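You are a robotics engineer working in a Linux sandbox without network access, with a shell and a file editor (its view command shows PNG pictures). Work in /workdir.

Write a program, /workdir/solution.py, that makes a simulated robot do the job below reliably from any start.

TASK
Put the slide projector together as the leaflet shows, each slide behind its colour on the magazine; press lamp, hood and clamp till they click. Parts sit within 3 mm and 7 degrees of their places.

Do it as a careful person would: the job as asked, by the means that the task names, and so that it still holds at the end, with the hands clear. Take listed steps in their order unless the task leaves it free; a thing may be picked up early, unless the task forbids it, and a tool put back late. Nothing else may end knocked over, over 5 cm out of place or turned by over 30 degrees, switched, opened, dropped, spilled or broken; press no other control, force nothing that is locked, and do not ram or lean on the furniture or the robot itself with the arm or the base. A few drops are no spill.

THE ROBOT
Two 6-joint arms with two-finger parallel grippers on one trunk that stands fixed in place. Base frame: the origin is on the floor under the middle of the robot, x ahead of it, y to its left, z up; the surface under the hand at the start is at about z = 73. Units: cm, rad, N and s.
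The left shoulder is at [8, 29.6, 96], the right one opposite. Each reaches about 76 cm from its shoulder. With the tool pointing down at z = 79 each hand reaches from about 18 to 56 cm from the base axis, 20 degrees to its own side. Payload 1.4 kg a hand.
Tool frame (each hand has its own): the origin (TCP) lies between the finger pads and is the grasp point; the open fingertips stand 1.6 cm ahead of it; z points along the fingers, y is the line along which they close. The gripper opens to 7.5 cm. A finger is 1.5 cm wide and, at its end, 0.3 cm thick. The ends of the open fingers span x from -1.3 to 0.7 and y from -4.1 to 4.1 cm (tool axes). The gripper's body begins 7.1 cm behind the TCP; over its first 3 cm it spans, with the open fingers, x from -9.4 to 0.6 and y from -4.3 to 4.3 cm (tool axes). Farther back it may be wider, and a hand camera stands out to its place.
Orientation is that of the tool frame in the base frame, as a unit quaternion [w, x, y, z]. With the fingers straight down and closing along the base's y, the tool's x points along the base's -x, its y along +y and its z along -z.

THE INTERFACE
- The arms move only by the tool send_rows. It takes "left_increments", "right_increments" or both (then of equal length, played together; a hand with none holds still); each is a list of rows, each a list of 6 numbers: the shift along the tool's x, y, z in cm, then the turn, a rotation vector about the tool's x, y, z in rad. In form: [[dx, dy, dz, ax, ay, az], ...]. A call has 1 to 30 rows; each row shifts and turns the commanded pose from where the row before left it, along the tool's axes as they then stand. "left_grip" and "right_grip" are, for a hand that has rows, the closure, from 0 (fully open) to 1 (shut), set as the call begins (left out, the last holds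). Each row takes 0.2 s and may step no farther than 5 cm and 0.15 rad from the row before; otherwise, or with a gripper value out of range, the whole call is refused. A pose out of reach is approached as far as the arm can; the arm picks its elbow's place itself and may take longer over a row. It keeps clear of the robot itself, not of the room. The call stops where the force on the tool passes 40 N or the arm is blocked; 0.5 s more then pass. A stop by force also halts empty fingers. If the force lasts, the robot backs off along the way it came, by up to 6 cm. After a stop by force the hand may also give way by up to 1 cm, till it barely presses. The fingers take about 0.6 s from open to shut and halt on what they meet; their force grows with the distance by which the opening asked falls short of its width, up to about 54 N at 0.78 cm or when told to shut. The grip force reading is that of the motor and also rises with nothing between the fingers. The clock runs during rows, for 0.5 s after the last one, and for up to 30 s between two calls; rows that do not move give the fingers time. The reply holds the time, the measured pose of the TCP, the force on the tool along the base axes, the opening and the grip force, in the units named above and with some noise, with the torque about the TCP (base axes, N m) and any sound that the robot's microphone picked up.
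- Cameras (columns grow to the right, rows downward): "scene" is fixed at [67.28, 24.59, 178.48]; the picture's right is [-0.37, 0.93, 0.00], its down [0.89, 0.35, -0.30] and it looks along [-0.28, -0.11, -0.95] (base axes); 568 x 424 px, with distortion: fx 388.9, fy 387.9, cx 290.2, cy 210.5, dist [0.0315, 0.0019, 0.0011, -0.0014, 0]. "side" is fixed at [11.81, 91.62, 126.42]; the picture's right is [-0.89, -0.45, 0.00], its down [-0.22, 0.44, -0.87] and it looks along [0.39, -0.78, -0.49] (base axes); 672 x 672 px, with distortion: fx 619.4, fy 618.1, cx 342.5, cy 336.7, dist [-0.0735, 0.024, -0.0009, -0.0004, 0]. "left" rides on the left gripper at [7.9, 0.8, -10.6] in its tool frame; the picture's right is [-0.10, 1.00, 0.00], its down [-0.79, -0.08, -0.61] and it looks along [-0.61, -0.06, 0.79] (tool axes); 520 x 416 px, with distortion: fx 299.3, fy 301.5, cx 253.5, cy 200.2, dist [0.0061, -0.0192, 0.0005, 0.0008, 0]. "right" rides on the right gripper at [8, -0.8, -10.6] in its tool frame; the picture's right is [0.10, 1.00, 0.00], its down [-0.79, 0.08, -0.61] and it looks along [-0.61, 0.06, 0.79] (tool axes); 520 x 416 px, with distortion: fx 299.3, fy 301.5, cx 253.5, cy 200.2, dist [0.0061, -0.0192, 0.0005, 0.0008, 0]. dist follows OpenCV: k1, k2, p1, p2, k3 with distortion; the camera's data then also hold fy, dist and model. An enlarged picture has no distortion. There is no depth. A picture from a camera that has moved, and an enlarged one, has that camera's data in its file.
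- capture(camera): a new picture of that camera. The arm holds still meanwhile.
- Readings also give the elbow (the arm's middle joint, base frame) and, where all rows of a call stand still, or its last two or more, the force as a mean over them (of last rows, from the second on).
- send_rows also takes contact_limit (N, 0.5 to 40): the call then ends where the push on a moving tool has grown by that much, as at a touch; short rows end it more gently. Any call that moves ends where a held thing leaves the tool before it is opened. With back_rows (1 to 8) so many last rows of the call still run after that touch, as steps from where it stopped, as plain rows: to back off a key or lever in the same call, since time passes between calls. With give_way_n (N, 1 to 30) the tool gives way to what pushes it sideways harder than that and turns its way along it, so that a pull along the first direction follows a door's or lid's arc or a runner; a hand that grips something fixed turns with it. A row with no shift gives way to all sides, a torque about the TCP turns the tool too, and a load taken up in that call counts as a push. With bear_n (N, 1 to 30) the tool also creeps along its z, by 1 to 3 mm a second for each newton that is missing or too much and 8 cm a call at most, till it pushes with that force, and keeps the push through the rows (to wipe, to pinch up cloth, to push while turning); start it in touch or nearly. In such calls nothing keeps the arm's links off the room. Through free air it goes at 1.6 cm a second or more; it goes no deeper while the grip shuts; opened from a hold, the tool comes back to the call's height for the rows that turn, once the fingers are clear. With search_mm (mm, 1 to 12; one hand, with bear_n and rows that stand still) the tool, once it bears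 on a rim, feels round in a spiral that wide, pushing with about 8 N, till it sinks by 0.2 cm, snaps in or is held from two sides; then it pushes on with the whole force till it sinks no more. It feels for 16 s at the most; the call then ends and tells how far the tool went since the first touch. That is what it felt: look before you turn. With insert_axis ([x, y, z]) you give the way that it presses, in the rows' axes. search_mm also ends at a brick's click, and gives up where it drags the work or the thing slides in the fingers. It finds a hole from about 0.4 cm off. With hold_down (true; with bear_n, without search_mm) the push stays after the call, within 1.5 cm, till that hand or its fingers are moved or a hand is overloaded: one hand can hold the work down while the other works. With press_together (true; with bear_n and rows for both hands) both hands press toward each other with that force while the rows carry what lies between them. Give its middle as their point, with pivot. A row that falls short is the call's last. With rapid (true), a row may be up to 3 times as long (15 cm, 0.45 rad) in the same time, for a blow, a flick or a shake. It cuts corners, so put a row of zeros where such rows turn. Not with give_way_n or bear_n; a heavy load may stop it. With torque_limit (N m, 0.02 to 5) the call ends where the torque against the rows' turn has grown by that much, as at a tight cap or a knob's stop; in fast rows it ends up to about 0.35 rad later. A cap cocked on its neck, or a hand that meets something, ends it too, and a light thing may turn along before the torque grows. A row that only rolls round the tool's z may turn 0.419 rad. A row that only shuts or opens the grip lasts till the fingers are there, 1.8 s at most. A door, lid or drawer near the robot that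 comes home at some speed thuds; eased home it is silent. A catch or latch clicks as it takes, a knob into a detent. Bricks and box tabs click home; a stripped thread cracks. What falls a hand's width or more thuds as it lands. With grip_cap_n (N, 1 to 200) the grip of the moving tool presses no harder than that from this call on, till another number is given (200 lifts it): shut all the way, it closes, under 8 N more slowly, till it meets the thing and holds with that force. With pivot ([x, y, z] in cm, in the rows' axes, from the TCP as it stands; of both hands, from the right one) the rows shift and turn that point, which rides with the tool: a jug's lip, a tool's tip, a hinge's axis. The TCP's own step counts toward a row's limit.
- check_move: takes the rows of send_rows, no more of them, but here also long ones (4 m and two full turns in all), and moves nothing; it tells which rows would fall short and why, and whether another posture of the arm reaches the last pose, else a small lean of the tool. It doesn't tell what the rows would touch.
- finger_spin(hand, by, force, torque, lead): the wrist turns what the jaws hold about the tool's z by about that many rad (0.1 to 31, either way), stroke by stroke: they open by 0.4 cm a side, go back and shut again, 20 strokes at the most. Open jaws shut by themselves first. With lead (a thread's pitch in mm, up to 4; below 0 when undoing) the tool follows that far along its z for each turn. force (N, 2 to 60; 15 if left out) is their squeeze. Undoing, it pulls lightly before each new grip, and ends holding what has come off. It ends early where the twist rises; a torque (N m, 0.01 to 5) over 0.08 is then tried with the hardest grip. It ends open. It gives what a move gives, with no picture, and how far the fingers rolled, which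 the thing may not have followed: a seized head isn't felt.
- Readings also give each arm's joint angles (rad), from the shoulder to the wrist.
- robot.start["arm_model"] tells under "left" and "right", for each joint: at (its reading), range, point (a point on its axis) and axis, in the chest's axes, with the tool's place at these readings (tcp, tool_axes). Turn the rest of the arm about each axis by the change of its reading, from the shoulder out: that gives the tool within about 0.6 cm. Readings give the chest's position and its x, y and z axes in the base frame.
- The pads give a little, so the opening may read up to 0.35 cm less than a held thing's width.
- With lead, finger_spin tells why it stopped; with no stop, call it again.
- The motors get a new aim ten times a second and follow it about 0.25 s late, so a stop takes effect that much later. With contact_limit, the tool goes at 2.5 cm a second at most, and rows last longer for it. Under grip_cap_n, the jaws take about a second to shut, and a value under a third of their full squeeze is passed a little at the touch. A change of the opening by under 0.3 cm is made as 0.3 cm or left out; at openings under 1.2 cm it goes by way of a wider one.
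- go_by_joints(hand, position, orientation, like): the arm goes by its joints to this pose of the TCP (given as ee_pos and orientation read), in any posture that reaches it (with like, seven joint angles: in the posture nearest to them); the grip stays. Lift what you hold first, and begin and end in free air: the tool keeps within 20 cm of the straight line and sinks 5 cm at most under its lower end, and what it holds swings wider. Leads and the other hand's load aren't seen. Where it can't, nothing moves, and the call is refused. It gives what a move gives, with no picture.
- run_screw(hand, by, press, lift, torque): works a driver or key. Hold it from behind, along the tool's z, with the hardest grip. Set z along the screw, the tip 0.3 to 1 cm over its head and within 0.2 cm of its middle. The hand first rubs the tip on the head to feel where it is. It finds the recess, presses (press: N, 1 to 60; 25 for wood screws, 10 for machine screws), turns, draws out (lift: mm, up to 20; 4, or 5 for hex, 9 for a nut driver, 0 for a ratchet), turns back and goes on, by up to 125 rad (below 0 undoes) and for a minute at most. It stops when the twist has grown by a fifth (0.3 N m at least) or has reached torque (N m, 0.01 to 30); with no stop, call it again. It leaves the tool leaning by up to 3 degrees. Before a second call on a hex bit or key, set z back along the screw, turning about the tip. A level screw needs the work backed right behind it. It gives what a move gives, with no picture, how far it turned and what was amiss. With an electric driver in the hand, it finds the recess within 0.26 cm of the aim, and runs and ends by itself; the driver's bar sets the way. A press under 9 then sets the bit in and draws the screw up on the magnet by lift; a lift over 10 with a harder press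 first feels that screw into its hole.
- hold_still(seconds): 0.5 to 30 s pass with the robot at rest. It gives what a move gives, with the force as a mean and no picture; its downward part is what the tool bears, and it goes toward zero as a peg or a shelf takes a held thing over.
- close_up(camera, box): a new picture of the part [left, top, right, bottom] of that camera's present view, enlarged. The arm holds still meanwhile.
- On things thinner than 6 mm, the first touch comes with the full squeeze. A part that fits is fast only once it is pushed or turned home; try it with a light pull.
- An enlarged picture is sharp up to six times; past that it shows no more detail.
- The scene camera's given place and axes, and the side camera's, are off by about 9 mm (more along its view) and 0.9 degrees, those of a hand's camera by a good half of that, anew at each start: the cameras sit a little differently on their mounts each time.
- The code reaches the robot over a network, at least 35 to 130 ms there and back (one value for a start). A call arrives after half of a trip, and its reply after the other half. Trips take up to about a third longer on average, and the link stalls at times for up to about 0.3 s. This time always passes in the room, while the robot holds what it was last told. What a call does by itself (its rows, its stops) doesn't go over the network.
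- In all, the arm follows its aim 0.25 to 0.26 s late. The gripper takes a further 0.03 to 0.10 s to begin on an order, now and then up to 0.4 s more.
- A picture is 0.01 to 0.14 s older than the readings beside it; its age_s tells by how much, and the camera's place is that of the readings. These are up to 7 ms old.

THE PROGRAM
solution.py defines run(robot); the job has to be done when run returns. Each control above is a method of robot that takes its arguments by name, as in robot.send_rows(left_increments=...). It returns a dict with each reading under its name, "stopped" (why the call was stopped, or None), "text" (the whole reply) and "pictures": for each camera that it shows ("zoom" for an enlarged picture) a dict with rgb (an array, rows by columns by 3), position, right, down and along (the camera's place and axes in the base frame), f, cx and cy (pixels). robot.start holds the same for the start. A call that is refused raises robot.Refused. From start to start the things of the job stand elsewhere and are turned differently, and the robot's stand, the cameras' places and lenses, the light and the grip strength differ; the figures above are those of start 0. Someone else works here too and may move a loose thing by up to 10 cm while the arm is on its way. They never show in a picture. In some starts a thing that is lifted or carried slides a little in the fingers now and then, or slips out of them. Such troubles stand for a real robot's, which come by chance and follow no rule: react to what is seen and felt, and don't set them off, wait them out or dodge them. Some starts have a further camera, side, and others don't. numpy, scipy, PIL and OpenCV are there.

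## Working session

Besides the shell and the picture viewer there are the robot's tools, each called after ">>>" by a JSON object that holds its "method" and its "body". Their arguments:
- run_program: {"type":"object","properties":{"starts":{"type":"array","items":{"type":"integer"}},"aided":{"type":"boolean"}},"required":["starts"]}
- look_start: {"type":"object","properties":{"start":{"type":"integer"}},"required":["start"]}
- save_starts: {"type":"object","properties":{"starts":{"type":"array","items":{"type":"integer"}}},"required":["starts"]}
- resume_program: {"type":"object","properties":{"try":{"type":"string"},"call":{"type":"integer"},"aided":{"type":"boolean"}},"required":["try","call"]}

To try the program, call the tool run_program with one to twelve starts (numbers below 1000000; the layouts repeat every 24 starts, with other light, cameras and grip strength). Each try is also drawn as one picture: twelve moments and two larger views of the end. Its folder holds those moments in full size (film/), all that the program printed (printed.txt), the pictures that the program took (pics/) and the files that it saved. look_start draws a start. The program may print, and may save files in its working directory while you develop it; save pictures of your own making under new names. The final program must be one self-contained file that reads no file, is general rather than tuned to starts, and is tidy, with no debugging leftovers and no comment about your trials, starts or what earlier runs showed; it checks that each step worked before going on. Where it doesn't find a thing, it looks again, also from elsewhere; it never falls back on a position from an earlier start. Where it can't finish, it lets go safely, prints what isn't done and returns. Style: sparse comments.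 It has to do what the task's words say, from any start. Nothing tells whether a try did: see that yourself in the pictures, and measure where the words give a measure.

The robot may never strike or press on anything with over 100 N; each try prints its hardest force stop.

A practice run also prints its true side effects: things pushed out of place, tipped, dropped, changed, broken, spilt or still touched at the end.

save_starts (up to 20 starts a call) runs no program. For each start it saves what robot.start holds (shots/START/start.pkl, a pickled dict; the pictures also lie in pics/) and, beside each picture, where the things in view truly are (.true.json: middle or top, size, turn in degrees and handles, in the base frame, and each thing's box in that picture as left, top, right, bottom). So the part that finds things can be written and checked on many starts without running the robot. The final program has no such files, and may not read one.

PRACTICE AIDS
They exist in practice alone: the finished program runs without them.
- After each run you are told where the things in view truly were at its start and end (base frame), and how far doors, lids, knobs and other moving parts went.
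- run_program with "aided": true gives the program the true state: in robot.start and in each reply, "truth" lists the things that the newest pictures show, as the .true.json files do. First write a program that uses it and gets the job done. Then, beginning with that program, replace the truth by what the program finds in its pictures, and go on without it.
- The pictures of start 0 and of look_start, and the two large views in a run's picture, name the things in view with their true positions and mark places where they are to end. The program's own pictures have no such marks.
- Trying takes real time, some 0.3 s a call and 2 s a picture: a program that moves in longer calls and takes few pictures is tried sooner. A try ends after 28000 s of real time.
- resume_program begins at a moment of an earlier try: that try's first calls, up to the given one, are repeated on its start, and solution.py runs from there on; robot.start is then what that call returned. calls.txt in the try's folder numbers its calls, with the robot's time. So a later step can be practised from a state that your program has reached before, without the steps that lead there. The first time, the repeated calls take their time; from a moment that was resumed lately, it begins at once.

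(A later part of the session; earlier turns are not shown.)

```bash
cd /workdir && sed -n 1,330p src/job.py
```

```text
class Seat:
    """Where a part belongs on its holder, the heights at which to stop and look, where to press it and how much it may be rocked."""

    def __init__(self, holder, place, stops, catch=None, rock=0.27):
        self.holder, self.pose, self.stops, self.catch, self.rock = holder, shift(place), stops, catch, rock


def plate_seat(slot_name):
    return Seat('projector', (SLOTS[slot_name][0], AXIS_Y, AXIS_Z), (2.5,))


SEATS = {
    'lamp': Seat('projector', (SOCKET_X, AXIS_Y, DECK), (1.9,), catch=(0, 0, 6.0)),
    'mirror': plate_seat('mirror'), 'condenser 1': plate_seat('rear'), 'condenser 2': plate_seat('front'), 'filter': plate_seat('filter'),
    'hood': Seat('projector', (HOOD_X, AXIS_Y, DECK), (6.6, 1.2), catch=(0, 0, 8.56)),
    'lens': Seat('projector', (CRADLE_X + LENS_OFFSET, AXIS_Y, AXIS_Z), (2.4,)),
    'clamp': Seat('projector', (CRADLE_X, AXIS_Y, 5.25), (2.6,), catch=(0, 0, 3.77), rock=0.11),
    'magazine': Seat('projector', (*WELL, DECK), (1.2,))}
UNDER_HOOD = list(SEATS)[:5]
WEIGHTS = {'hood': 1.3, 'lens': 1.0, 'magazine': 0.5, 'lamp': 0.3}
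PRESSES = [(6, 0), (11, 0), (15, 0), (19, 0.2), (22, 0.2), (22, 0.5), (26, 0.2), (26, 0.5), (22, 0.75), (22, 1), (30, 0.2), (30, 0.75)]
GRIP, TRIES = 30, 22
SEARCH = [*[(0, 0)] * 3, *circle(0.13, n=4)[[0, 2, 1, 3]], (0, 0), *circle(0.25, n=6)[[1, 4, 2, 5, 0, 3]]]


class Hands(Body):
    """Takes parts, sets them in and presses them home."""

    def __init__(self, robot):
        super().__init__(robot)
        self.failed, self.vain, self.heeded, self.shoves, self.firm, self.eyed = [], [], set(), 0, True, None

    def post_witness(self, worker, point, poses, line, shunned=()):
        """Sets the other hand where its camera sees a point along some line; returns that arm if it could."""
        arm, world = self.other(worker), self.world
        busy = np.array([worker.skeleton(q) for q in [worker.q, *worker.solve(np.array(poses))[0]]])
        scene = [(finger_model(round(worker.opening, 2)), poses[-1]), *world.scene([self.load(worker)])]
        targets = point + np.array(list(product((-1.5, 1.5), (-1.5, 1.5), (0, 1.5))))
        way = lambda eye: unit((point - eye) * [1, 1, 0])

        def cost(eye, T):
            if gap(arm.skeleton(arm.solve(T)[0]), busy) < 19:
                return np.inf
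            aslant = 1 - (way(eye) @ unit(line * [1, 1, 0])) ** 2
            return 3 * self.hidden(eye, targets, scene) + 2 * aslant + 0.5 * (apart(T, arm.pose)[0] > 12) + sum(3 * (way(eye) @ way(e)) ** 6 for e in shunned)

        T, least = self.vantage(arm, point, (28, 38, 50), (40, 55), cost)
        if self.sees(arm, point) and cost(arm.camera.pose[:3, 3], arm.pose) < least + 0.3:
            return arm
        return arm if self.visit(arm, T, least) else None

    def heed(self, thing):
        """Raises, once for each, if the last view missed some large thing other than this one."""
        for other in set(self.world.missed) - self.heeded - {thing}:
            self.heeded.add(other)
            raise Trouble(f'the {other.name} is not where it was')

    def approach(self, thing, plan):
        """Brings a hand over a thing and plans again on what it sees there, shunning grasps that have failed."""
        grasps = grasps_of(thing.kind)
        bias = np.zeros((2, len(grasps.poses)))
        for name, a, T in self.failed:
            bias[a] += 1.5 * (name == thing.name) * (np.abs(grasps.poses - T)[:, :3] < [0.4, 0.4, 0.4, 1.0]).all((1, 2))
        move = plan(bias)
        if self.eyed == (self.arms[move.a], self.world.looks) and np.isfinite(move.cost):
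            return move
        for _ in range(3):
            arm = self.arms[move.a] if np.isfinite(move.cost) else None
            if arm:
                bias[move.a, move.g] -= 0.5
                self.hover(thing, move)
            if not any(f.good or (f.fair and (n or thing.parent)) for n, f in enumerate(islice(self.views_of(thing), 2))):
                raise Lost(thing)
            move = plan(bias)
            if np.isfinite(move.cost) and self.arms[move.a] is arm:
                return move
            if not np.isfinite(move.cost) and not arm:
                break
        raise Trouble(f'there is no way to take the {thing.name}')

    def hover(self, thing, move):
        """Brings a hand to the top of its way down to a grasp; returns that way."""
        arm, (T, opening) = self.arms[move.a], move.first.tool(move.a, move.g)
        way = self.clear_above(arm, raised(T, BACK_OFF * way_out(T)), opening)[::-1]
        self.failed.append((thing.name, move.a, move.first.grasps.poses[move.g]))
        distance, angle = apart(arm.pose, way[0])
        if distance > 2 or angle > 0.15:
            self.travel(arm, way[0], max(opening, 4.0))
        self.failed.pop()
        return way

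    def close_on(self, thing, move, force):
        """Goes down on a thing and shuts the fingers; returns the tool's pose in the thing's frame."""
        arm, station = self.arms[move.a], move.first
        (T, opening), width = station.tool(move.a, move.g), station.grasps.widths[move.g]
        way, skew, before = way_out(T), station.skews[station.best[move.a, move.g]], thing.pose
        down = self.hover(thing, move)
        self.failed.append((thing.name, move.a, station.grasps.poses[move.g]))
        self.move(arm, [*down, raised(T, 2.8 * way)], steady=True, opening=opening)
        result = self.inspect(arm, thing)
        if result.count > 60 and result.support < 0.25:
            raise Lost(thing)
        self.heed(thing)
        change = thing.pose @ inv(before)
        if thing.kind in ROUND:
            change = shift(thing.centre) @ frame(Rot.align_vectors(*[P[:3, :3] @ ROUND[thing.kind] for P in (thing.pose, before)])[0].as_matrix()) @ shift(-apply(before, thing.model.centre))
        if apart(change @ T, T)[0] > 1.2:
            self.eyed = arm, self.world.looks
            raise Shifted(f'the {thing.name} has moved')
        T = change @ T
        self.move(arm, [raised(T, 2.2 * way), T], 0.4, steady=True, lag=0.6)
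        if apart(arm.pose, T)[0] > 0.22:
            self.move(arm, [T], steady=True, lag=0.6)
        if apart(arm.pose, T)[0] > 0.45:
            raise Trouble(f'the fingers met something at the {thing.name}')
        if (apply(T, HULL)[:, 2] - self.world.level(T[:3, 3])).min() < 0.15:
            self.feel(arm, raised(T, -0.3 * EZ))
        self.grip(arm, 0, grip_cap_n=force)
        for _ in range(3):
            if skew and arm.opening > width + 0.1:
                self.grip(arm, min(arm.opening + 0.6, 7.5))
                self.grip(arm, 0)
        if not -0.5 < arm.opening - width < (0.04 if thing.parent and width < 1 else min(0.3 + 2 * abs(skew), 1.5)) or arm.opening < 0.5 * width:
            self.grip(arm, min(max(opening, arm.opening + 0.6), 7.5))
            raise Trouble(f'the fingers did not close on the {thing.name}')
        self.failed.pop()
        off = inv(arm.pose) @ T
        return station.grasps.poses[move.g] @ inv(shift(off[0, 3], 0, off[2, 3]) @ turn(EY, rotvec(off)[1]))

    def pick(self, thing, move):
        """Takes and lifts a part; tells whether it lies square in the fingers."""
        arm, skew = self.arms[move.a], move.first.skews[move.first.best[move.a, move.g]]
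        grasp, holder = self.close_on(thing, move, GRIP), thing.parent
        pose, excess = arm.pose @ inv(grasp), max(arm.opening + 0.05 - move.first.grasps.widths[move.g], 0)
        tips, rest = apply(arm.pose, [0, 0, 0.7]), np.clip(excess / 2.2, 0, abs(skew))
        pose = shift(tips) @ turn(EZ, -np.sign(skew) * rest) @ shift(-tips) @ pose
        cov = both(arm.pose) @ spread([0.1, 0.03, 0.1], [1.2, 2, 1.2]) @ both(arm.pose).T + spread([0.3, 0.3, 0.1], [2, 2, 2 + 30 * rest]) * bool(skew)
        self.world.put(thing.name, pose, carry(tips, pose[:3, 3]) @ cov @ carry(tips, pose[:3, 3]).T, arm)
        self.world.handled.add(thing.name)
        arm.width, arm.aim, start = arm.opening, bent(arm, arm.aim, -WEIGHTS.get(thing.kind, 0) * EZ), arm.pose
        self.move(arm, [raised(start, 2.2 * EZ)], 0.8)
        if holder and holder not in self.heeded:
            if self.world.measure(self.look(arm, thing.centre, 9), arm.camera, holder).false:
                self.heeded.add(holder)
                self.move(arm, [start], 0.4)
                self.open_and_leave(arm, thing, holder)
                raise Trouble(f'the {thing.name} takes the {holder.name} along')
        self.move(arm, self.clear_above(arm, arm.pose, arm.opening))
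        return excess < 0.3

    def shove(self, thing, stroke):
        """Pushes or draws a part along with the fingertips, till they slide off it at the most; it then has to be found anew."""
        arm, (T, opening), last = self.arms[stroke.a], stroke.first.tool(stroke.a, 0), unit(stroke.way[-1] - stroke.way[-2])
        self.move(arm, [*self.hover(thing, stroke), raised(T, 0.8 * bool(stroke.force) * EZ)], steady=True, opening=opening)
        for way in stroke.way:
            self.send(arm, paced([arm.aim, pushing(arm, raised(T, way), stroke.force * (0.4 * way.any() * last - EZ))], 0.45))
            if arm.pose[2, 3] < T[2, 3] - 0.9:
                break
        self.relax(arm)
        thing.local, T = stroke.second.pose, raised(arm.pose, (T[2, 3] + 1 - arm.pose[2, 3]) * EZ if stroke.force else -1.5 * last)
        self.move(arm, [T, *self.clear_above(arm, arm.true(within_reach(arm, raised(T, 4 * EZ))), opening)], 0.8)
        self.world.forget(thing)

    def set_in(self, arm, thing, move, slack):
        """Lowers a held part into a station under the eye of both cameras, feeling about if it meets a rim."""
        world, station, holder = self.world, move.second, move.second.holder
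        pose = station.poses[station.best[move.a, move.g]]
        relative = inv(holder.pose) @ pose if holder else pose
        target = lambda: holder.pose @ relative if holder else relative
        tool = lambda height, aside=(0, 0): raised(target(), [*aside, height]) @ inv(thing.local)
        height = lambda: thing.pose[2, 3] - target()[2, 3]
        stage = self.clear_above(arm, tool(station.stops[0] + 1), arm.opening)
        self.travel(arm, stage[-1])
        post = lambda *shunned: self.post_witness(arm, apply(target(), thing.model.centre) + station.stops[-1] * EZ, stage[::-1] + [tool(0)], tool(0)[:3, 1], shunned)
        witness = post()

        def watch():
            since = world.looks
            unseen = lambda: holder and max(t.seen for t in (holder, *world.riders(holder.parent or holder))) <= since
            for eye in (arm, witness) if witness else (arm,):
                self.inspect(eye, thing, (thing.centre + apply(target(), thing.model.centre)) / 2)
                if eye is arm:
                    self.heed(thing)
            if not witness or unseen():
                self.inspect_from_above(thing)
            if unseen():
                self.firm &= holder not in self.heeded
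                self.heeded.add(holder)
                raise Trouble(f'the {holder.name} is not where it was')
            if clearance(tool(0), hand_at(arm.opening), TIGHT - 0.2, world.scene([thing]))[0] < 0 or arm.solve(tool(0))[1] < 0:
                raise Shifted(f'the {thing.name} has slid in the fingers')
            if not holder and clearance(raised(target(), 0.7 * EZ), thing.model.skin(0.8), 0.25, world.scene([thing]))[0] < 0:
                raise Shifted(f'the place for the {thing.name} is no longer free')

        def sink(rim, floor, aside):
            step = np.clip(arm.read[2, 3] - pushing(arm, arm.pose, -4 * EZ)[2, 3], 0.9, 1.5)
            while True:
                self.feel(arm, tool(max(rim - step, floor - 0.5), aside))
                if floor + slack < height() > rim - step + 0.4:
                    self.bear(arm, tool(height(), aside), 5.0)
                if height() < floor + slack or height() > rim - 0.25:
                    return height() < floor + slack
                rim = height()

        watch()
        self.move(arm, self.clear_above(arm, tool(station.stops[0] + 1), arm.opening)[::-1], 2.0)
        for stop, floor in zip(station.stops, [*station.stops[1:], 0]):
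            for n, aside in enumerate(SEARCH if holder else SEARCH[:1]):
                self.move(arm, [raised(arm.pose, max(stop - height(), 0) * EZ), tool(stop, aside)], 0.8, steady=True)
                if n in (2, 7):
                    world.filter.loosen(thing, world.upset(thing))
                    watch()
                    witness = post(self.other(arm).camera.pose[:3, 3])
                watch()
                for _ in range(3):
                    if np.linalg.norm((thing.pose @ inv(thing.local) - tool(stop, aside))[:2, 3]) > (0.09 if holder else 0.3):
                        self.move(arm, [tool(stop, aside)], steady=True)
                if sink(stop - 0.5, floor, aside) or not holder:
                    break
            else:
                raise Misfit(f'the {thing.name} does not go in')
        return target()

    def open_and_leave(self, arm, thing=None, holder=None):
        arm.aim = bent(arm, arm.aim, WEIGHTS.get(thing and thing.kind, 0) * EZ)
        self.relax(arm)
        self.grip(arm, min(arm.opening + 0.1 + 2 * DROP_GAP, 7.5))
        if thing:
            lever = carry(thing.centre, thing.pose[:3, 3])
            self.world.hand_over(thing, holder, lever @ spread(0.1, 2) @ lever.T)
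        T = raised(arm.pose, BACK_OFF * way_out(arm.pose))
        self.feel(arm, raised(arm.pose, 1.8 * way_out(arm.pose)))
        self.move(arm, self.clear_above(arm, T, arm.opening))

    def press(self, thing, seat):
        """Presses a part home with shut fingertips, harder and harder and against the way that it leans; tells whether it clicked."""
        world, clicks = self.world, self.clicks
        point = lambda: apply(world[seat.holder].pose @ seat.pose, seat.catch)
        lean = lambda: apply(thing.pose, seat.catch) - point()
        T = np.array([on_tips(np.zeros(3), [heading(arm, point())], np.arange(0, 53, 7.5), range(-105, 106, 15)) for arm in self.arms])
        cost = np.array([ease(arm, raised(P, point()), 3) + 2 * np.arccos(-0.999 * P[:, 2, 2]) + 0.01 * gap(arm.pose[:3, 3], point()) for arm, P in zip(self.arms, T)])
        cost[clearance(raised(T, point() + 0.3 * EZ), hand_at(0), ROOM, world.scene([thing])).reshape(2, -1) <= 0] = np.inf
        if not np.isfinite(cost.min()):
            raise Trouble(f'there is no way to press the {thing.name}')
        a, k = cheapest(cost + sum(0.8 * (np.abs(T - tried).max((2, 3)) < 0.5) for tried in self.vain))
        arm, tips, slant, push = self.arms[a], inv(T[a, k])[:3, 3], np.zeros(3), np.zeros(3)
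        tool = lambda height: raised(T[a, k], point() + lean() * [0.5, 0.5, 1] - T[a, k, :3, 2] * [0.5, 0.5, 0] + height * EZ)
        self.vain.append(T[a, k])
        self.travel(arm, self.clear_above(arm, tool(2), 3.0)[-1], 3.0)
        witness = self.post_witness(arm, point(), [tool(0)], world[seat.holder].pose[:3, 1])
        self.inspect(arm, thing)
        self.move(arm, [tool(2), tool(0.7)], steady=True, opening=0)
        self.inspect(arm, thing)
        self.move(arm, [tool(0.6)], steady=True)
        with suppress(Trouble):
            self.feel(arm, tool(0))
            for force, share in PRESSES:
                wanting = np.clip(push + arm.force, -5, 5) * [0.35, 0.35, 0.8] * push.any()
                aim, push = bent(arm, arm.aim, force * (slant - EZ) - push + wanting, tips), force * (slant - EZ)
                ring = [bent(arm, aim, way, tips) for way in lift(circle(force * share * seat.rock, n=12), 0)]
                aims = paced([arm.aim, aim, *ring, ring[0], aim], 0.5)
                self.send(arm, aims + shaken(arm, [aim] * 5, [1.2, 1.2, 1.2, 0.8, 0]))
                world.filter.loosen(thing, spread([0.02, 0.02, 0.1], [2.5, 2.5, 0]))
                if self.clicks > clicks or arm.force[2] > 35 or np.linalg.norm((apply(arm.pose, tips) - point())[:2]) > 1.1:
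                    break
                if witness and self.inspect(witness, thing).fair:
                    slant = np.clip(slant - 0.25 * lean() * [1, 1, 0], -0.25, 0.25)
        self.relax(arm)
        self.move(arm, [raised(arm.pose, EZ), *self.clear_above(arm, tool(3), 3.0)], opening=3.0)
        return self.clicks > clicks

    def withdraw(self, arm):
        """Takes a hand up and out of whatever it is near."""
        with suppress(Trouble):
            if self.room(arm, [arm.pose], arm.opening)[0] < SAFE:
                way = 2.5 * EZ if self.load(arm) else BACK_OFF * way_out(arm.pose)
                self.relax(arm)
                self.move(arm, self.clear_above(arm, arm.true(within_reach(arm, raised(arm.pose, way))), arm.opening), 0.8)


class Job(Hands):
    """Works through the leaflet's steps, checking each."""

    def __init__(self, robot):
        super().__init__(robot)
        self.seats, self.done, self.clicked, self.pulls = dict(SEATS), [], set(), 0

    def survey(self):
        self.world.take_stock(self.overview(), self.done)

    def keep_bearings(self, doubtful):
        """Learns an arm's errors anew if in doubt, or when its camera keeps seeing large things where they should not be."""
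        for arm in self.arms:
            if (doubtful or arm.camera.surprises > 2.8) and not self.load(arm):
                self.survey()
                self.get_bearings(arm)

    def locate(self, name):
        world = self.world
        if name not in world.things:
            self.survey()
        if name not in world.things and not self.search(name, lift(np.array(list(product((34, 50, 66), range(-40, 61, 20)))), TOP)):
            raise Stuck(f'the {name} is nowhere to be seen')
        return world[name]

    def goal(self, thing):
        seat = self.seats[thing.name]
        holder = self.world[seat.holder]
        poses = [holder.pose @ seat.pose @ S for S in ALIKE[thing.kind]]
        if thing.kind in ('mirror', 'filter', *LABELS):
            extra = [0.5 * (S[0, 0] < 0) + 3 * (S[2, 2] < 0.5) * (thing.pose[2, 2] > 0.9) for S in ALIKE[thing.kind]]
        else:
            extra = [0.1 * apart(T, thing.pose)[1] for T in poses]
        return Station(thing.kind, poses, DROP_GAP, extra, holder, seat.stops)

    def bring_near(self, hardness):
        """Pulls the projector by its gate to where the hands can work on it."""
        world, projector = self.world, self.world['projector']
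        step = plan_pull(world, self.done, hardness) if self.pulls < 4 or np.isinf(hardness()) else None
        if step is None:
            return
        self.pulls += 1
        end = projector.pose[:3, 3] + step
        move = self.approach(projector, lambda bias: plan_haul(world, step, bias))
        if np.linalg.norm(projector.pose[:3, 3] + step - end) > 1:
            return
        arm = self.arms[move.a]
        self.close_on(projector, move, 50)
```

```bash
cd /workdir && sed -n 330,800p src/job.py
```

```text
        self.close_on(projector, move, 50)
        # Pulled off its middle, the projector turns in the fingers; the wrist turns against that.
        start, force = arm.pose, 10.0
        way = np.array([*step, 0, 0, -0.004 * np.cross(start[:3, 3] - projector.centre, step)[2]])
        with suppress(Trouble):
            self.send(arm, paced([arm.aim, *[pushing(arm, moved(start, s * way), force * unit(step)) for s in np.linspace(0, 1, 6)]], 0.7))
            while (rest := (step - (arm.pose - start)[:3, 3]) @ unit(step)) > 0.8 and force < 32 and -arm.force @ unit(step) < 22:
                force += np.clip(2.5 * rest, 1.5, 5)
                self.send(arm, paced([arm.aim, pushing(arm, moved(start, way), force * unit(step))], 0.7))
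        projector.local, slipped = raised(projector.pose, (arm.pose - start)[:3, 3] * [1, 1, 0]), arm.opening < 0.4
        world.filter.loosen(projector, spread([0.6, 0.6, 0], [0, 0, 4]))
        self.open_and_leave(arm)
        if slipped or sum(f.good for f in islice(self.views_of(projector), 2)) < 2:
            self.survey()

    def deliver(self, thing):
        """Takes a held part to its seat, or to a rest from which it can be taken better."""
        arm, seat, goal = thing.parent, self.seats[thing.name], self.goal(thing)
        self.inspect(arm, thing)
        move = plan_place(self.world, thing, goal, self.firm)
        if not np.isfinite(move.cost):
            raise Stuck(f'there is no way to put the {thing.name} down')
        clicks = self.clicks
        pose = self.set_in(arm, thing, move, 0.7 if seat.catch and move.second is goal else 0.3)
        self.open_and_leave(arm, thing, move.second.holder)
        if move.second.holder:
            lever = carry(apply(pose, thing.model.centre), pose[:3, 3])
            play = spread([0.06, 0.06, 0.2 if seat.catch else 0.06], 1.5) if move.second is goal else spread([0.2, 0.2, 0.06], 5)
            self.world.put(thing.name, pose, lever @ play @ lever.T, move.second.holder)
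        if self.clicks > clicks and move.second is goal:
            self.clicked.add(thing.name)

    def misfit(self, thing):
        """How far a part is from its seat: sideways and upward in cm, and in angle."""
        seat = self.seats[thing.name]
        goal = self.world[seat.holder].pose @ seat.pose
        off = thing.centre - apply(goal, thing.model.centre)
        angle = min(apart(thing.pose, goal @ S)[1] for S in ALIKE[thing.kind])
        if thing.kind in ROUND:
            angle = np.arccos(np.clip((thing.pose[:3, :3] @ ROUND[thing.kind]) @ goal[:3, :3] @ ROUND[thing.kind], -1, 1))
        return np.array([np.linalg.norm(off[:2]), off[2], np.degrees(angle)])

    def in_seat(self, thing, proud=0.0):
        """Looks at a part until two views show it in its seat, or all the views there are have been tried."""
        within = lambda: (self.misfit(thing) < [0.3, 0.3 + proud, 1.8 if proud and thing.kind == 'hood' else 7]).all()
        if self.misfit(thing)[0] > 1.0:
            return False
        votes = 0
        for n, result in enumerate(self.views_of(thing)):
            votes += int(result.fair) - int(result.false)
            if votes >= 2 - (n > 1) and within():
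                return True
        if votes < 1:
            raise Lost(thing)
        return within()

    def secure(self, thing):
        """Tells whether a part sits as it should, pressing it home if it has a catch."""
        seat = self.seats[thing.name]
        for _ in range(2):
            if seat.catch and thing.name not in self.clicked:
                if not self.in_seat(thing, 0.6):
                    return False
                if self.press(thing, seat):
                    self.clicked.add(thing.name)
        return (not seat.catch or thing.name in self.clicked) and self.in_seat(thing)

    def advance(self, name):
        """One step toward seating a part; true once it has been seen in its seat."""
        thing = self.locate(name)
        if not isinstance(thing.parent, Arm):
            if self.secure(thing):
                if not thing.parent:
                    self.world.hand_over(thing, self.world[self.seats[name].holder], BLUR)
                return True
            plan = lambda bias: plan_pick(self.world, thing, self.goal(thing), bias, self.shoves)
            self.bring_near(lambda: plan(0).cost)
            move = self.approach(thing, plan)
            if isinstance(move, Stroke):
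                self.shoves += 1
                return self.shove(thing, move)
            self.clicked.discard(name)
            self.firm = self.pick(thing, move)
        self.deliver(thing)
        return False

    def persist(self, step, failure, tries=TRIES):
        """Repeats a step until it reports success, recovering from what goes wrong."""
        self.vain, self.heeded, self.shoves = [], set(), 0
        for n in range(tries):
            try:
                self.keep_bearings(n % 8 == 7)
                if step():
                    return
            except Trouble as trouble:
                print(trouble)
                self.recover(trouble)
        raise Stuck(failure)

    def fit_part(self, name):
        self.persist(lambda: self.advance(name), f'the {name} could not be fitted')
        self.done.append(name)

    def recover(self, trouble):
        for arm in self.arms:
            self.withdraw(arm)
        if isinstance(trouble, Lost) and (thing := trouble.thing).name != 'projector':
            self.world.forget(thing)
            with suppress(Trouble):
                if thing.parent or self.world.on_deck(thing.centre) or not self.search(thing.name):
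                    self.world.refuted.append((thing.name, thing.centre))
        elif isinstance(trouble, (Misfit, NoWay)) and any(map(self.load, self.arms)):
            self.firm = False
        elif not isinstance(trouble, Shifted):
            with suppress(Trouble):
                self.survey()

    def read_labels(self):
        """Gives each slide the slot behind the label of its colour."""
        magazine, costs = self.world['magazine'], np.zeros((len(SLIDE_SLOTS), len(LABELS)))
        spots = lambda xs, z: apply(magazine.pose, [[(x + d, -2.85, z + d) for d in (-0.2, 0, 0.2)] for x in xs])
        expected = np.array([SHADES[PAINTS[c]] - SHADES[PAINTS['beige']] for c in LABELS])
        eyes, read = [], np.zeros(len(SLIDE_SLOTS), bool)
        for _ in range(4):
            labels, scene = spots(SLIDE_SLOTS, 1.6), self.world.scene()
            cost = lambda eye, T: 4 * (unit(eye - labels[3, 1]) @ magazine.pose[:3, 1]) + 4 * self.hidden(eye, labels[:, 1], scene) + sum(gap(eye, e) < 10 for e in eyes)
            if not (arm := self.go_and_see(labels[3, 1], (22, 32, 45), (35, 50, 60), cost)):
                continue
            view = self.look(arm, labels[3, 1], 8)
            eyes.append(view.eye)
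            if self.world.observe(view, arm.camera, magazine).good:
                colour = lambda P: np.median(shades(sample(view.rgb, view.project(P))), -2)
                seen = colour(spots(SLIDE_SLOTS, 1.6)) - colour(apply(magazine.pose, [(x, -2.85, 1.6) for x in SLIDE_SLOTS[1:] - 0.75]))
                clear = np.array([not self.hidden(view.eye, P, self.world.scene(hands=True)) for P in spots(SLIDE_SLOTS, 1.6)])
                costs += clear[:, None] * np.linalg.norm((seen[:, None] - expected) * [0.5, 1, 1], axis=2)
                read |= clear
            slots, colours = linear_sum_assignment(costs)
            if read.all() and (colours == costs.argmin(1)).all():
                break
        if read.sum() < len(read) - 1:
            raise Trouble('the labels are not all in sight')
        self.seats |= {LABELS[c]: Seat('magazine', (SLIDE_SLOTS[k], 0, 2.875), (2.7,)) for k, c in zip(slots, colours)}
        return True

    def assemble(self):
        self.locate('projector')
        for arm in self.arms:
            with suppress(Trouble):
                self.get_bearings(arm)
        for name in SEATS:
            self.fit_part(name)
        self.persist(self.read_labels, 'the labels cannot be read', 4)
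        for name in list(self.seats)[len(SEATS):]:
            self.fit_part(name)
        for name in list(self.seats)[len(UNDER_HOOD):]:
            self.done.remove(name)
            self.fit_part(name)

    def finish(self):
        """Puts down whatever is still held and takes the hands away."""
        for arm in self.arms:
            if thing := self.load(arm):
                with suppress(Trouble):
                    move = plan_rest(self.world, thing)
                    if np.isfinite(move.cost):
                        self.set_in(arm, thing, move, 0.3)
                with suppress(Trouble):
                    drop = apply(thing.pose, thing.model.points)[:, 2].min() - self.world.level(thing.centre)
                    self.move(arm, [raised(arm.pose, -max(drop, 0.1) * EZ)], 0.5, contact_limit=8)
                with suppress(Trouble):
                    self.open_and_leave(arm, thing)
            self.withdraw(arm)
            with suppress(Trouble):
                self.park(arm)


def run(robot):
    job = Job(robot)
    try:
        job.assemble()
    except (Stuck, Trouble) as reason:
        print(reason)
    finally:
        job.finish()
        left = [name for name in (*SEATS, *LABELS) if name not in job.done]
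        print('Not done: ' + ', '.join(left) if left else 'The projector is put together.')
```

```bash
cd /workdir && cat src/world.py
```

```text
class Filter:
    """One Kalman filter for the errors of the arms and cameras and for the poses of all that stands free."""

    def __init__(self):
        self.cov, self.blocks = np.zeros((0, 0)), {}

    def reset(self, owner, cov):
        if owner not in self.blocks:
            self.blocks[owner] = slice(len(self.cov), len(self.cov) + len(cov))
            self.cov = np.pad(self.cov, (0, len(cov)))
        k = self.blocks[owner]
        self.cov[k], self.cov[:, k] = 0, 0
        self.cov[k, k] = cov

    def loosen(self, owner, cov, keep=1.0):
        k = self.blocks[owner]
        self.cov[k] *= np.reshape(keep, (-1, 1))
        self.cov[:, k] *= keep
        self.cov[k, k] += cov

    def rows(self, terms):
        H = np.zeros((6, len(self.cov)))
        for owner, J in terms:
            H[:, self.blocks[owner]] += J
        return H

    def doubt(self, terms):
        H = self.rows(terms)
        return H @ self.cov @ H.T

    def tie(self, owner, terms, cov):
        """Lets an owner's error be the given sum of other errors, plus some of its own."""
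        self.reset(owner, cov)
        H, k = self.rows(terms), self.blocks[owner]
        across = H @ self.cov
        self.cov[k] += across
        self.cov[:, k] += across.T
        self.cov[k, k] += across @ H.T

    def update(self, terms, info, vector, noise):
        H = self.rows(terms)
        gain = self.cov @ H.T @ np.linalg.inv(np.eye(6) + info @ (H @ self.cov @ H.T + noise))
        self.cov -= gain @ info @ H @ self.cov
        self.cov = (self.cov + self.cov.T) / 2
        step = gain @ vector
        for owner, k in self.blocks.items():
            owner.nudge(step[k])


def both(T):
    return np.kron(np.eye(2), T[:3, :3])


class Place:
    """An estimated pose, free or riding on a parent."""

    def __init__(self, local, parent=None):
        self.local, self.parent, self.surprises = local, parent, 0.0

    @property
    def pose(self):
        return self.parent.pose @ self.local if self.parent else self.local

    def nudge(self, delta):
        self.local = moved(self.local, delta)

    def terms(self, point):
        """How each estimated error moves a point that rides on this place."""
        own = carry(self.pose[:3, 3], point)
        return [(self, own @ both(self.parent.pose)), *self.parent.terms(point)] if self.parent else [(self, own)]


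class Thing(Place):
    def __init__(self, name, pose):
        super().__init__(pose)
        self.name, self.kind = name, name.rstrip(' 12')
        self.model, self.seen = MODELS[self.kind], 0

    @property
    def centre(self):
        return apply(self.pose, self.model.centre)


def pose_of(picture):
    return frame(Rot.from_matrix(np.stack([picture[k] for k in ('right', 'down', 'along')], 1)).as_matrix(), picture['position'])


class Arm:
    """Where a hand truly is, from its readings and the estimated errors of its joints and its mounting."""

    DOUBT = np.concatenate([np.full(6, 0.04), np.full(3, 0.5), np.full(3, 0.014), np.full(6, 0.005), np.full(6, 0.003)]) ** 2
    MASSES = np.array([0, 0.7, 0.7, 0.4, 0.4, 0.7]) * 0.098

    def __init__(self, side, start):
        self.side, self.kin = side, Kinematics(start['arm_model'][side], np.array(start['chest position']))
        self.error = np.zeros(len(self.DOUBT))
        self.set(self.take(start))
        picture = start['pictures'][side]
        self.lens = {k: picture[k] for k in ('f', 'cx', 'cy')} | {'size': np.array(picture['rgb'].shape[1::-1])}
        self.mount = inv(self.read) @ pose_of(picture)
        self.camera = Place(self.mount, self)
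        self.aim, self.rests, self.width = self.read, 3, 0.0

    def take(self, reply):
        w, x, y, z = reply[self.side + '_orientation']
        self.opening, self.squeeze = reply[self.side + '_opening'], reply[self.side + '_grasp_force']
        self.force = np.array(reply[self.side + '_wrist_force'])
        return frame(Rot.from_quat([x, y, z, w]).as_matrix(), reply[self.side + '_ee_pos'])

    def set(self, read):
        self.read, self.q = read, self.kin.solve(read)[0]
        self.nudge(0)

    def axes(self, q):
        """The joints' axes, points on them, and the torque of the arm's weight on each."""
        links = [np.eye(4), *self.kin.chain(q)]
        axes = np.array([T[:3, :3] @ a for T, a in zip(links, self.kin.axis)])
        points = np.array([apply(T, p) for T, p in zip(links, self.kin.point)])
        weights = np.array([apply(T, p) for T, p in zip(links[1:], self.kin.point[[1, 2, 3, 4, 5, 5]])])
        torque = [np.cross(weights[j:] - points[j], -EZ).T @ self.MASSES[j:] @ axes[j] for j in range(6)]
        return axes, points, np.array(torque)

    def skeleton(self, q):
        joints, T = self.axes(q)[1], self.kin.forward(q)
        hand = apply(T, [(0, 0, 0), (0, 0, 4), (7, 0, -11), (-6, 0, -8), (-4.4, 0, -15)])
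        return np.vstack([np.linspace(joints[2], joints[3], 4), joints[4], hand])

    def hides(self, eye, thing):
        return thing.parent is self or np.linalg.norm(np.cross(self.skeleton(self.q) - eye, unit(thing.centre - eye)), axis=1).min() < 7

    def offsets(self, q):
        return self.error[:6] + self.error[12:18] * self.axes(q)[2] + self.error[18:]

    def nudge(self, delta):
        self.error = self.error + delta
        self.stand = moved(shift(self.kin.base), self.error[6:12]) @ shift(-self.kin.base)
        self.pose = self.stand @ self.kin.forward(self.q + self.offsets(self.q)) @ inv(self.kin.forward(self.q)) @ self.read

    def terms(self, point):
        axes, points, torque = self.axes(self.q + self.error[:6])
        J = np.vstack([np.cross(axes, point - points).T, axes.T])
        return [(self, np.hstack([J, carry(self.kin.base, point), J * torque, J]))]

    def solve(self, T):
        """Joint readings for true poses, the reach left over and the distance from the joint stops."""
        q, spare, _ = self.kin.solve(inv(self.stand) @ T)
        q = q - self.error[:6]
        return q, spare, np.minimum(q - self.kin.range[:, 0], self.kin.range[:, 1] - q).min(-1)

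    def true(self, q):
        return self.stand @ self.kin.forward(q + self.error[:6])

    def reading(self, T):
        q = self.solve(T)[0]
        return self.kin.forward(q + self.error[:6] - self.offsets(q))


FLAT = spread([0, 0, 0.03], [0.1, 0.1, 0])
BLUR = spread(0.02, 0.1)


def in_range(P):
    return 15 < P[0] < 105 and abs(P[1]) < 80


class World:
    """What is known about the arms, the cameras and the things on the table."""

    def __init__(self, start):
        self.filter, self.things, self.last_seen, self.handled = Filter(), {}, {}, set()
        self.arms = [Arm(side, start) for side in ('left', 'right')]
        for arm in self.arms:
            self.unlearn(arm)
        self.overhead = Place(pose_of(start['pictures']['scene']))
        A = both(self.overhead.pose)
        self.filter.reset(self.overhead, A @ spread([0.4, 0.4, 1.3], 0.6) @ A.T)
        self.outline, self.looks, self.missed, self.refuted = np.zeros((0, 3)), 0, [], []

    def __getitem__(self, name):
        return self.things[name]

    def unlearn(self, arm):
        arm.nudge(-arm.error)
        arm.camera.local, arm.camera.surprises = arm.mount, 0.0
        self.filter.reset(arm, np.diag(arm.DOUBT))
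        self.filter.reset(arm.camera, spread(0.45, 0.4))

    def scene(self, without=(), hands=False):
        out = [(t.model, t.pose) for t in self.things.values() if t not in without] + [(BEAM, np.eye(4))]
        return out + [(finger_model(round(arm.opening, 2)), arm.pose) for arm in self.arms if hands]

    def riders(self, place):
        return [r for t in self.things.values() if t.parent is place for r in (t, *self.riders(t))]

    def follow(self, arm, read):
        """Takes a new reading; the play in the joints is drawn anew as they turn."""
        before = arm.q
        arm.set(read)
        keep = np.ones(len(arm.DOUBT))
        keep[18:] = np.exp(-(np.abs(arm.q - before) + 0.3 * np.abs(arm.q - before).max()) / 0.3)
        self.filter.loosen(arm, np.diag(arm.DOUBT * (1 - keep ** 2)), keep)
        arm.nudge(arm.error * (keep - 1))

    def level(self, P):
        """The height of what lies under points: the table, a tray or the projector's deck."""
        height = np.zeros(np.shape(P)[:-1])
        for name, half, top in (('optics tray', (10.7, 15), BOARD), ('slide tray', (10.7, 15), BOARD), ('projector', (13.5, 8.8), DECK)):
            if name in self.things:
                height = np.maximum(height, top * (np.abs(apply(inv(self[name].pose), P)[..., :2]) < half).all(-1))
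        return TOP + height

    def seen_from(self, camera, place):
        point = place.pose[:3, 3]
        return place.terms(point) + [(owner, -J) for owner, J in camera.terms(point)]

    def absorb(self, view, camera, place, result, noise=BLUR):
        """Takes a fit into the filter; it must have been made with the camera's present pose."""
        seen, cov = inv(camera.pose) @ result.pose, self.filter.cov
        for _ in range(1 + 2 * (np.abs(difference(result.pose, place.pose)).max() > 0.5)):
            self.filter.cov = cov.copy()
            vector = result.info @ difference(camera.pose @ seen, place.pose) + result.pull
            self.filter.update(self.seen_from(camera, place), result.info, vector, noise)
        view.pose = camera.pose

    def measure(self, view, camera, thing, extra=0, start=None):
        """Fits a thing near where it is believed to be."""
        cov, riders = 2.5 * self.filter.doubt(self.seen_from(camera, thing)) + spread(0.08, 0.4) + extra, self.riders(thing)
        return fit(view, thing.model, thing.pose, cov, self.scene([thing, *riders], True), [(t.model, inv(thing.pose) @ t.pose) for t in riders], start)

    def upset(self, thing):
        """How a thing may have moved unseen: slid in the fingers, been pushed along the table, or knocked."""
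        if isinstance(thing.parent, Arm):
            point, cov = np.array([0, 0, 0.7]), spread([0.5, 0.03, 0.5], [1.5, 10, 1.5])
        else:
            point = apply(thing.local, thing.model.centre)
            cov = spread([3.5, 3.5, 0.01], [0.05, 0.05, 10]) if thing.model.radius > 10 else spread([0.8, 0.8, 0.4], 12)
        lever = carry(point, thing.local[:3, 3])
        return lever @ cov @ lever.T

    def confirm(self, view, camera, thing, suspect=False):
        """Measures a thing, also farther off where it fits badly or is suspect, and learns from a good fit."""
        result = self.measure(view, camera, thing)
        if result.count > 40 and not result.good:
            result = max(result, self.measure(view, camera, thing, start=result.pose), key=lambda f: f.merit)
        among_likes, wide = thing.kind in PLATES and isinstance(thing.parent, Thing) and not result.false, self.upset(thing)
        if thing.model.radius > 10 and result.count > 300:
            camera.surprises = 0.8 * camera.surprises + (not result.good or result.cost > 10)
        jumped = result.good and result.cost > 10 and thing.parent is None
        if (suspect and not among_likes) or (result.count > 150 and not result.good and thing.parent is None):
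            A = both(thing.parent.pose) if thing.parent else np.eye(6) * (1 if suspect or thing.model.radius < 10 else 0.25)
            other = self.measure(view, camera, thing, A @ wide @ A.T)
            least = result.support + (0.1 if result.good else 0.05 if result.fair else -0.02)
            if isinstance(thing.parent, Thing):
                least = max(result.support + 0.12, 0.55 - 0.12 * result.false) if other.count > 100 and self.oddness(thing.name, other.pose) < 1 else 1
            if other.good and other.support > least:
                result, jumped = other, True
        if jumped:
            self.filter.loosen(thing, wide)
        if result.good or (result.fair and suspect):
            ray = 0.015 * (thing.centre - view.eye) / thing.model.radius
            self.absorb(view, camera, thing, result, BLUR + np.pad(np.outer(ray, ray), (0, 3)) + spread(0, 1.5 / thing.model.radius))
            thing.seen = self.looks
        elif result.count > 150 and result.support < 0.22 and thing.model.radius > 5:
            self.missed.append(thing)
        return result

    def observe(self, view, camera, focus=None):
        """Learns from all that a view shows, the large things first; returns the fit of the thing in focus."""
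        self.looks, self.missed = self.looks + 1, []
        loose = [t for t in self.things.values() if t is not focus and t.name != 'leaflet' and (t.parent is None or t.model.radius > 5)]
        near = [t for t in loose if view.depth(t.centre) > 3 and view.holds(view.project(t.centre), -t.model.radius * view.f / view.depth(t.centre))]
        counts = {t: len(Edges(view, t.model, t.pose, self.scene([t], True), 8).index) for t in near}
        for thing in sorted(near, key=lambda t: -counts[t] * t.model.radius ** 0.5):
            if counts[thing] >= 20:
                self.confirm(view, camera, thing)
        return self.confirm(view, camera, focus, True) if focus else None

    def put(self, name, pose, cov, parent=None):
        thing = self.things.setdefault(name, Thing(name, pose))
        thing.parent, thing.local = parent, inv(parent.pose) @ pose if parent else pose
        A = both(inv(parent.pose)) if parent else np.eye(6)
        self.filter.reset(thing, A @ cov @ A.T)
        return thing

    def forget(self, thing):
        self.last_seen[thing.name] = self.things.pop(thing.name).centre

    def hand_over(self, thing, parent, cov):
        """Lets a thing ride on another parent, or on none, from where it now is."""
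        pose = thing.pose
        terms = thing.terms(pose[:3, 3]) + [(o, -J) for o, J in (parent.terms(pose[:3, 3]) if parent else [])]
        A = both(inv(parent.pose)) if parent else np.eye(6)
        own = sum(J for o, J in terms if o is thing)
        cov = cov + self.filter.doubt([(thing, own)])
        self.filter.tie(thing, [(o, A @ J) for o, J in terms if o is not thing], A @ cov @ A.T)
        thing.parent, thing.local = parent, inv(parent.pose) @ pose if parent else pose

    def adopt(self, view, camera, name, result):
        """Starts a thing anew from a fit; large things lie flat on the table."""
        T, model = result.pose, MODELS[name.rstrip(' 12')]
        if model.radius > 10:
            flat = frame(rot(EZ, np.arctan2(T[1, 0], T[0, 0])), T[:3, 3] + (T[:3, 3] - view.eye) * (TOP - T[2, 3]) / (T[2, 3] - view.eye[2]))
            thing = self.put(name, flat, FLAT + spread([5, 5, 0], [0, 0, 10]))
        else:
            lever = carry(apply(T, model.centre), T[:3, 3])
            thing = self.put(name, T, lever @ spread([3, 3, 0.35], [5, 5, 15]) @ lever.T)
        self.absorb(view, camera, thing, result, BLUR if model.radius > 10 and name != 'leaflet' else 9 * BLUR + spread(0.3, 1) * (name == 'leaflet'))
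        return thing

    def oddness(self, name, T):
        """How much speaks against a pose: another thing is there, it was not there before, it leans, or it is on the dark projector."""
        model = MODELS[kind := name.rstrip(' 12')]
        centre, core = apply(T, model.centre), apply(T, 0.3 * model.centre + 0.7 * model.skin(0.8))
        others = [t for t in self.things.values() if t.name != name and model.radius < 10]
        shared = max([(t.model.distance(apply(inv(t.pose), core + 0.6 * EZ * (t.model.radius > 10))) < 0.12).mean() for t in others], default=0)
        refuted = sum(n == name and np.linalg.norm(P - centre) < 1.5 for n, P in self.refuted)
        aboard = (name != 'projector' and self.on_deck(centre)) * (0.15 if name in self.handled else 0.4)
        return (shared > 0.35) + 0.15 * refuted + 0.1 * (kind in PLATES and 0.3 < abs(T[2, 0]) < 0.9) + aboard

    def on_deck(self, P):
        return self.level(P) > TOP + BOARD

    def discover(self, survey, camera, name, least=0.3):
        """Looks for a thing all over a view, and starts it anew where it is found."""
        kind, thing = name.rstrip(' 12'), self.things.get(name)
        scene = self.scene([thing, *self.riders(thing)] if thing else [], True)
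        if MODELS[kind].radius > 10:
            found = survey.find(kind, scene, allowed=in_range, count=2)
        else:
            over_deck = lambda P: self.on_deck(P + (survey.view.eye - P) * (DECK + 1) / (survey.view.eye[2] - TOP))
            found = survey.find(kind, scene, self.level, lambda P: in_range(P) and not over_deck(P), 4)
            found += survey.find(kind, scene, lambda P: TOP + DECK, over_deck, 2)
        merit, result = max(((f.merit - self.oddness(name, f.pose), f) for f in found), key=lambda pair: pair[0])
        if merit > least:
            thing = self.adopt(survey.view, camera, name, result)
            survey.take(thing.model, thing.pose)
        return merit > least

    def find_trays(self, survey):
        """Finds the two trays and what stands in their holders."""
        view = survey.view
        first = survey.find('board', self.scene(), allowed=in_range)[0].pose
        second = survey.find('board', self.scene(), allowed=lambda P: in_range(P) and np.linalg.norm(P - first[:3, 3]) > 25)[0].pose
        ways = [[T, T @ turn(EZ, np.pi)] for T in (first, second)]
        holder = lambda T, x: T @ shift(x, HOLDER_Y, BOARD + 2.5)
        colours = lambda T: np.array([[survey.agreement(MODELS[c], holder(T, x)) for c in LABELS] for x, _ in SLIDE_HOLDERS])
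        k, slides = max(((k, T) for k in (0, 1) for T in ways[k]), key=lambda way: colours(way[1]).max(1).sum())
        optics = max(ways[1 - k], key=lambda T: sum(survey.check(name, holder(T, x), spread(0.2, 2), self.scene()).merit
                                                    for name, x in (('mirror', -7.5), ('filter', 7.5))))
        for name, T in (('slide tray', inv(view.pose) @ slides), ('optics tray', inv(view.pose) @ optics)):
            result = survey.check(name, view.pose @ T, spread([0.3, 0.3, 0.7], 1), self.scene())
            if result.merit > 0.3:
                self.adopt(view, self.overhead, name, result)
        held, around = [], self.scene()
        if 'optics tray' in self.things:
            held += [(name, holder(self['optics tray'].pose, x), 'optics tray', 0.15) for name, x in (('mirror', -7.5), ('filter', 7.5))]
        if 'slide tray' in self.things:
            T = self['slide tray'].pose
            held += [(LABELS[c], holder(T, SLIDE_HOLDERS[h][0]), 'slide tray', 0.15) for h, c in zip(*linear_sum_assignment(-colours(T)))]
            held.append(('lens', T @ shift(LENS_REST[0] + LENS_OFFSET, LENS_REST[1], 3.31), 'slide tray', 0.5))
        for name, T, tray, least in held:
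            if survey.check(name, T, spread(0.08, 1), around + [(MODELS[n], P) for n, P, _, _ in held if n != name]).merit > least:
                survey.take(self.put(name, T, spread([0.06, 0.06, 0.03], [1.5, 1.5, 1]), self[tray]).model, T)

    def take_stock(self, survey, fitted=()):
        """Checks what is known against a view from overhead, and looks for all that is missing or has moved."""
        view, merits = survey.view, {}
        self.looks += 1
        for thing in sorted(self.things.values(), key=lambda t: -t.model.radius):
            if thing.model.radius > 10:
                merits[thing.name] = float(thing.name == 'leaflet' or self.confirm(view, self.overhead, thing, True).good)
            elif thing.name not in fitted and not any(arm.hides(view.eye, thing) for arm in self.arms):
                merits[thing.name] = survey.check(thing.kind, thing.pose, spread(0.15, 2), self.scene([thing], True)).merit + 0.2 * bool(thing.parent)
            if 'tray' not in thing.name and merits.get(thing.name, 1) > 0.35:
                survey.take(thing.model, thing.pose, 0 if thing.name == 'projector' else -1)
        if not merits.get('projector'):
            self.discover(survey, self.overhead, 'projector')
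        if not any('tray' in name for name in self.things):
            self.find_trays(survey)
        for name in ('leaflet', 'hood', 'magazine', 'lens', 'clamp', 'lamp', 'condenser 1', 'condenser 2', 'mirror', 'filter', *LABELS):
            if name not in self.things or merits.get(name, 1) <= 0.35:
                self.discover(survey, self.overhead, name, 0.45 if name in self.things else 0.3)
        if not len(self.outline):
            self.outline = view.on_level(survey.outline, TOP)
```

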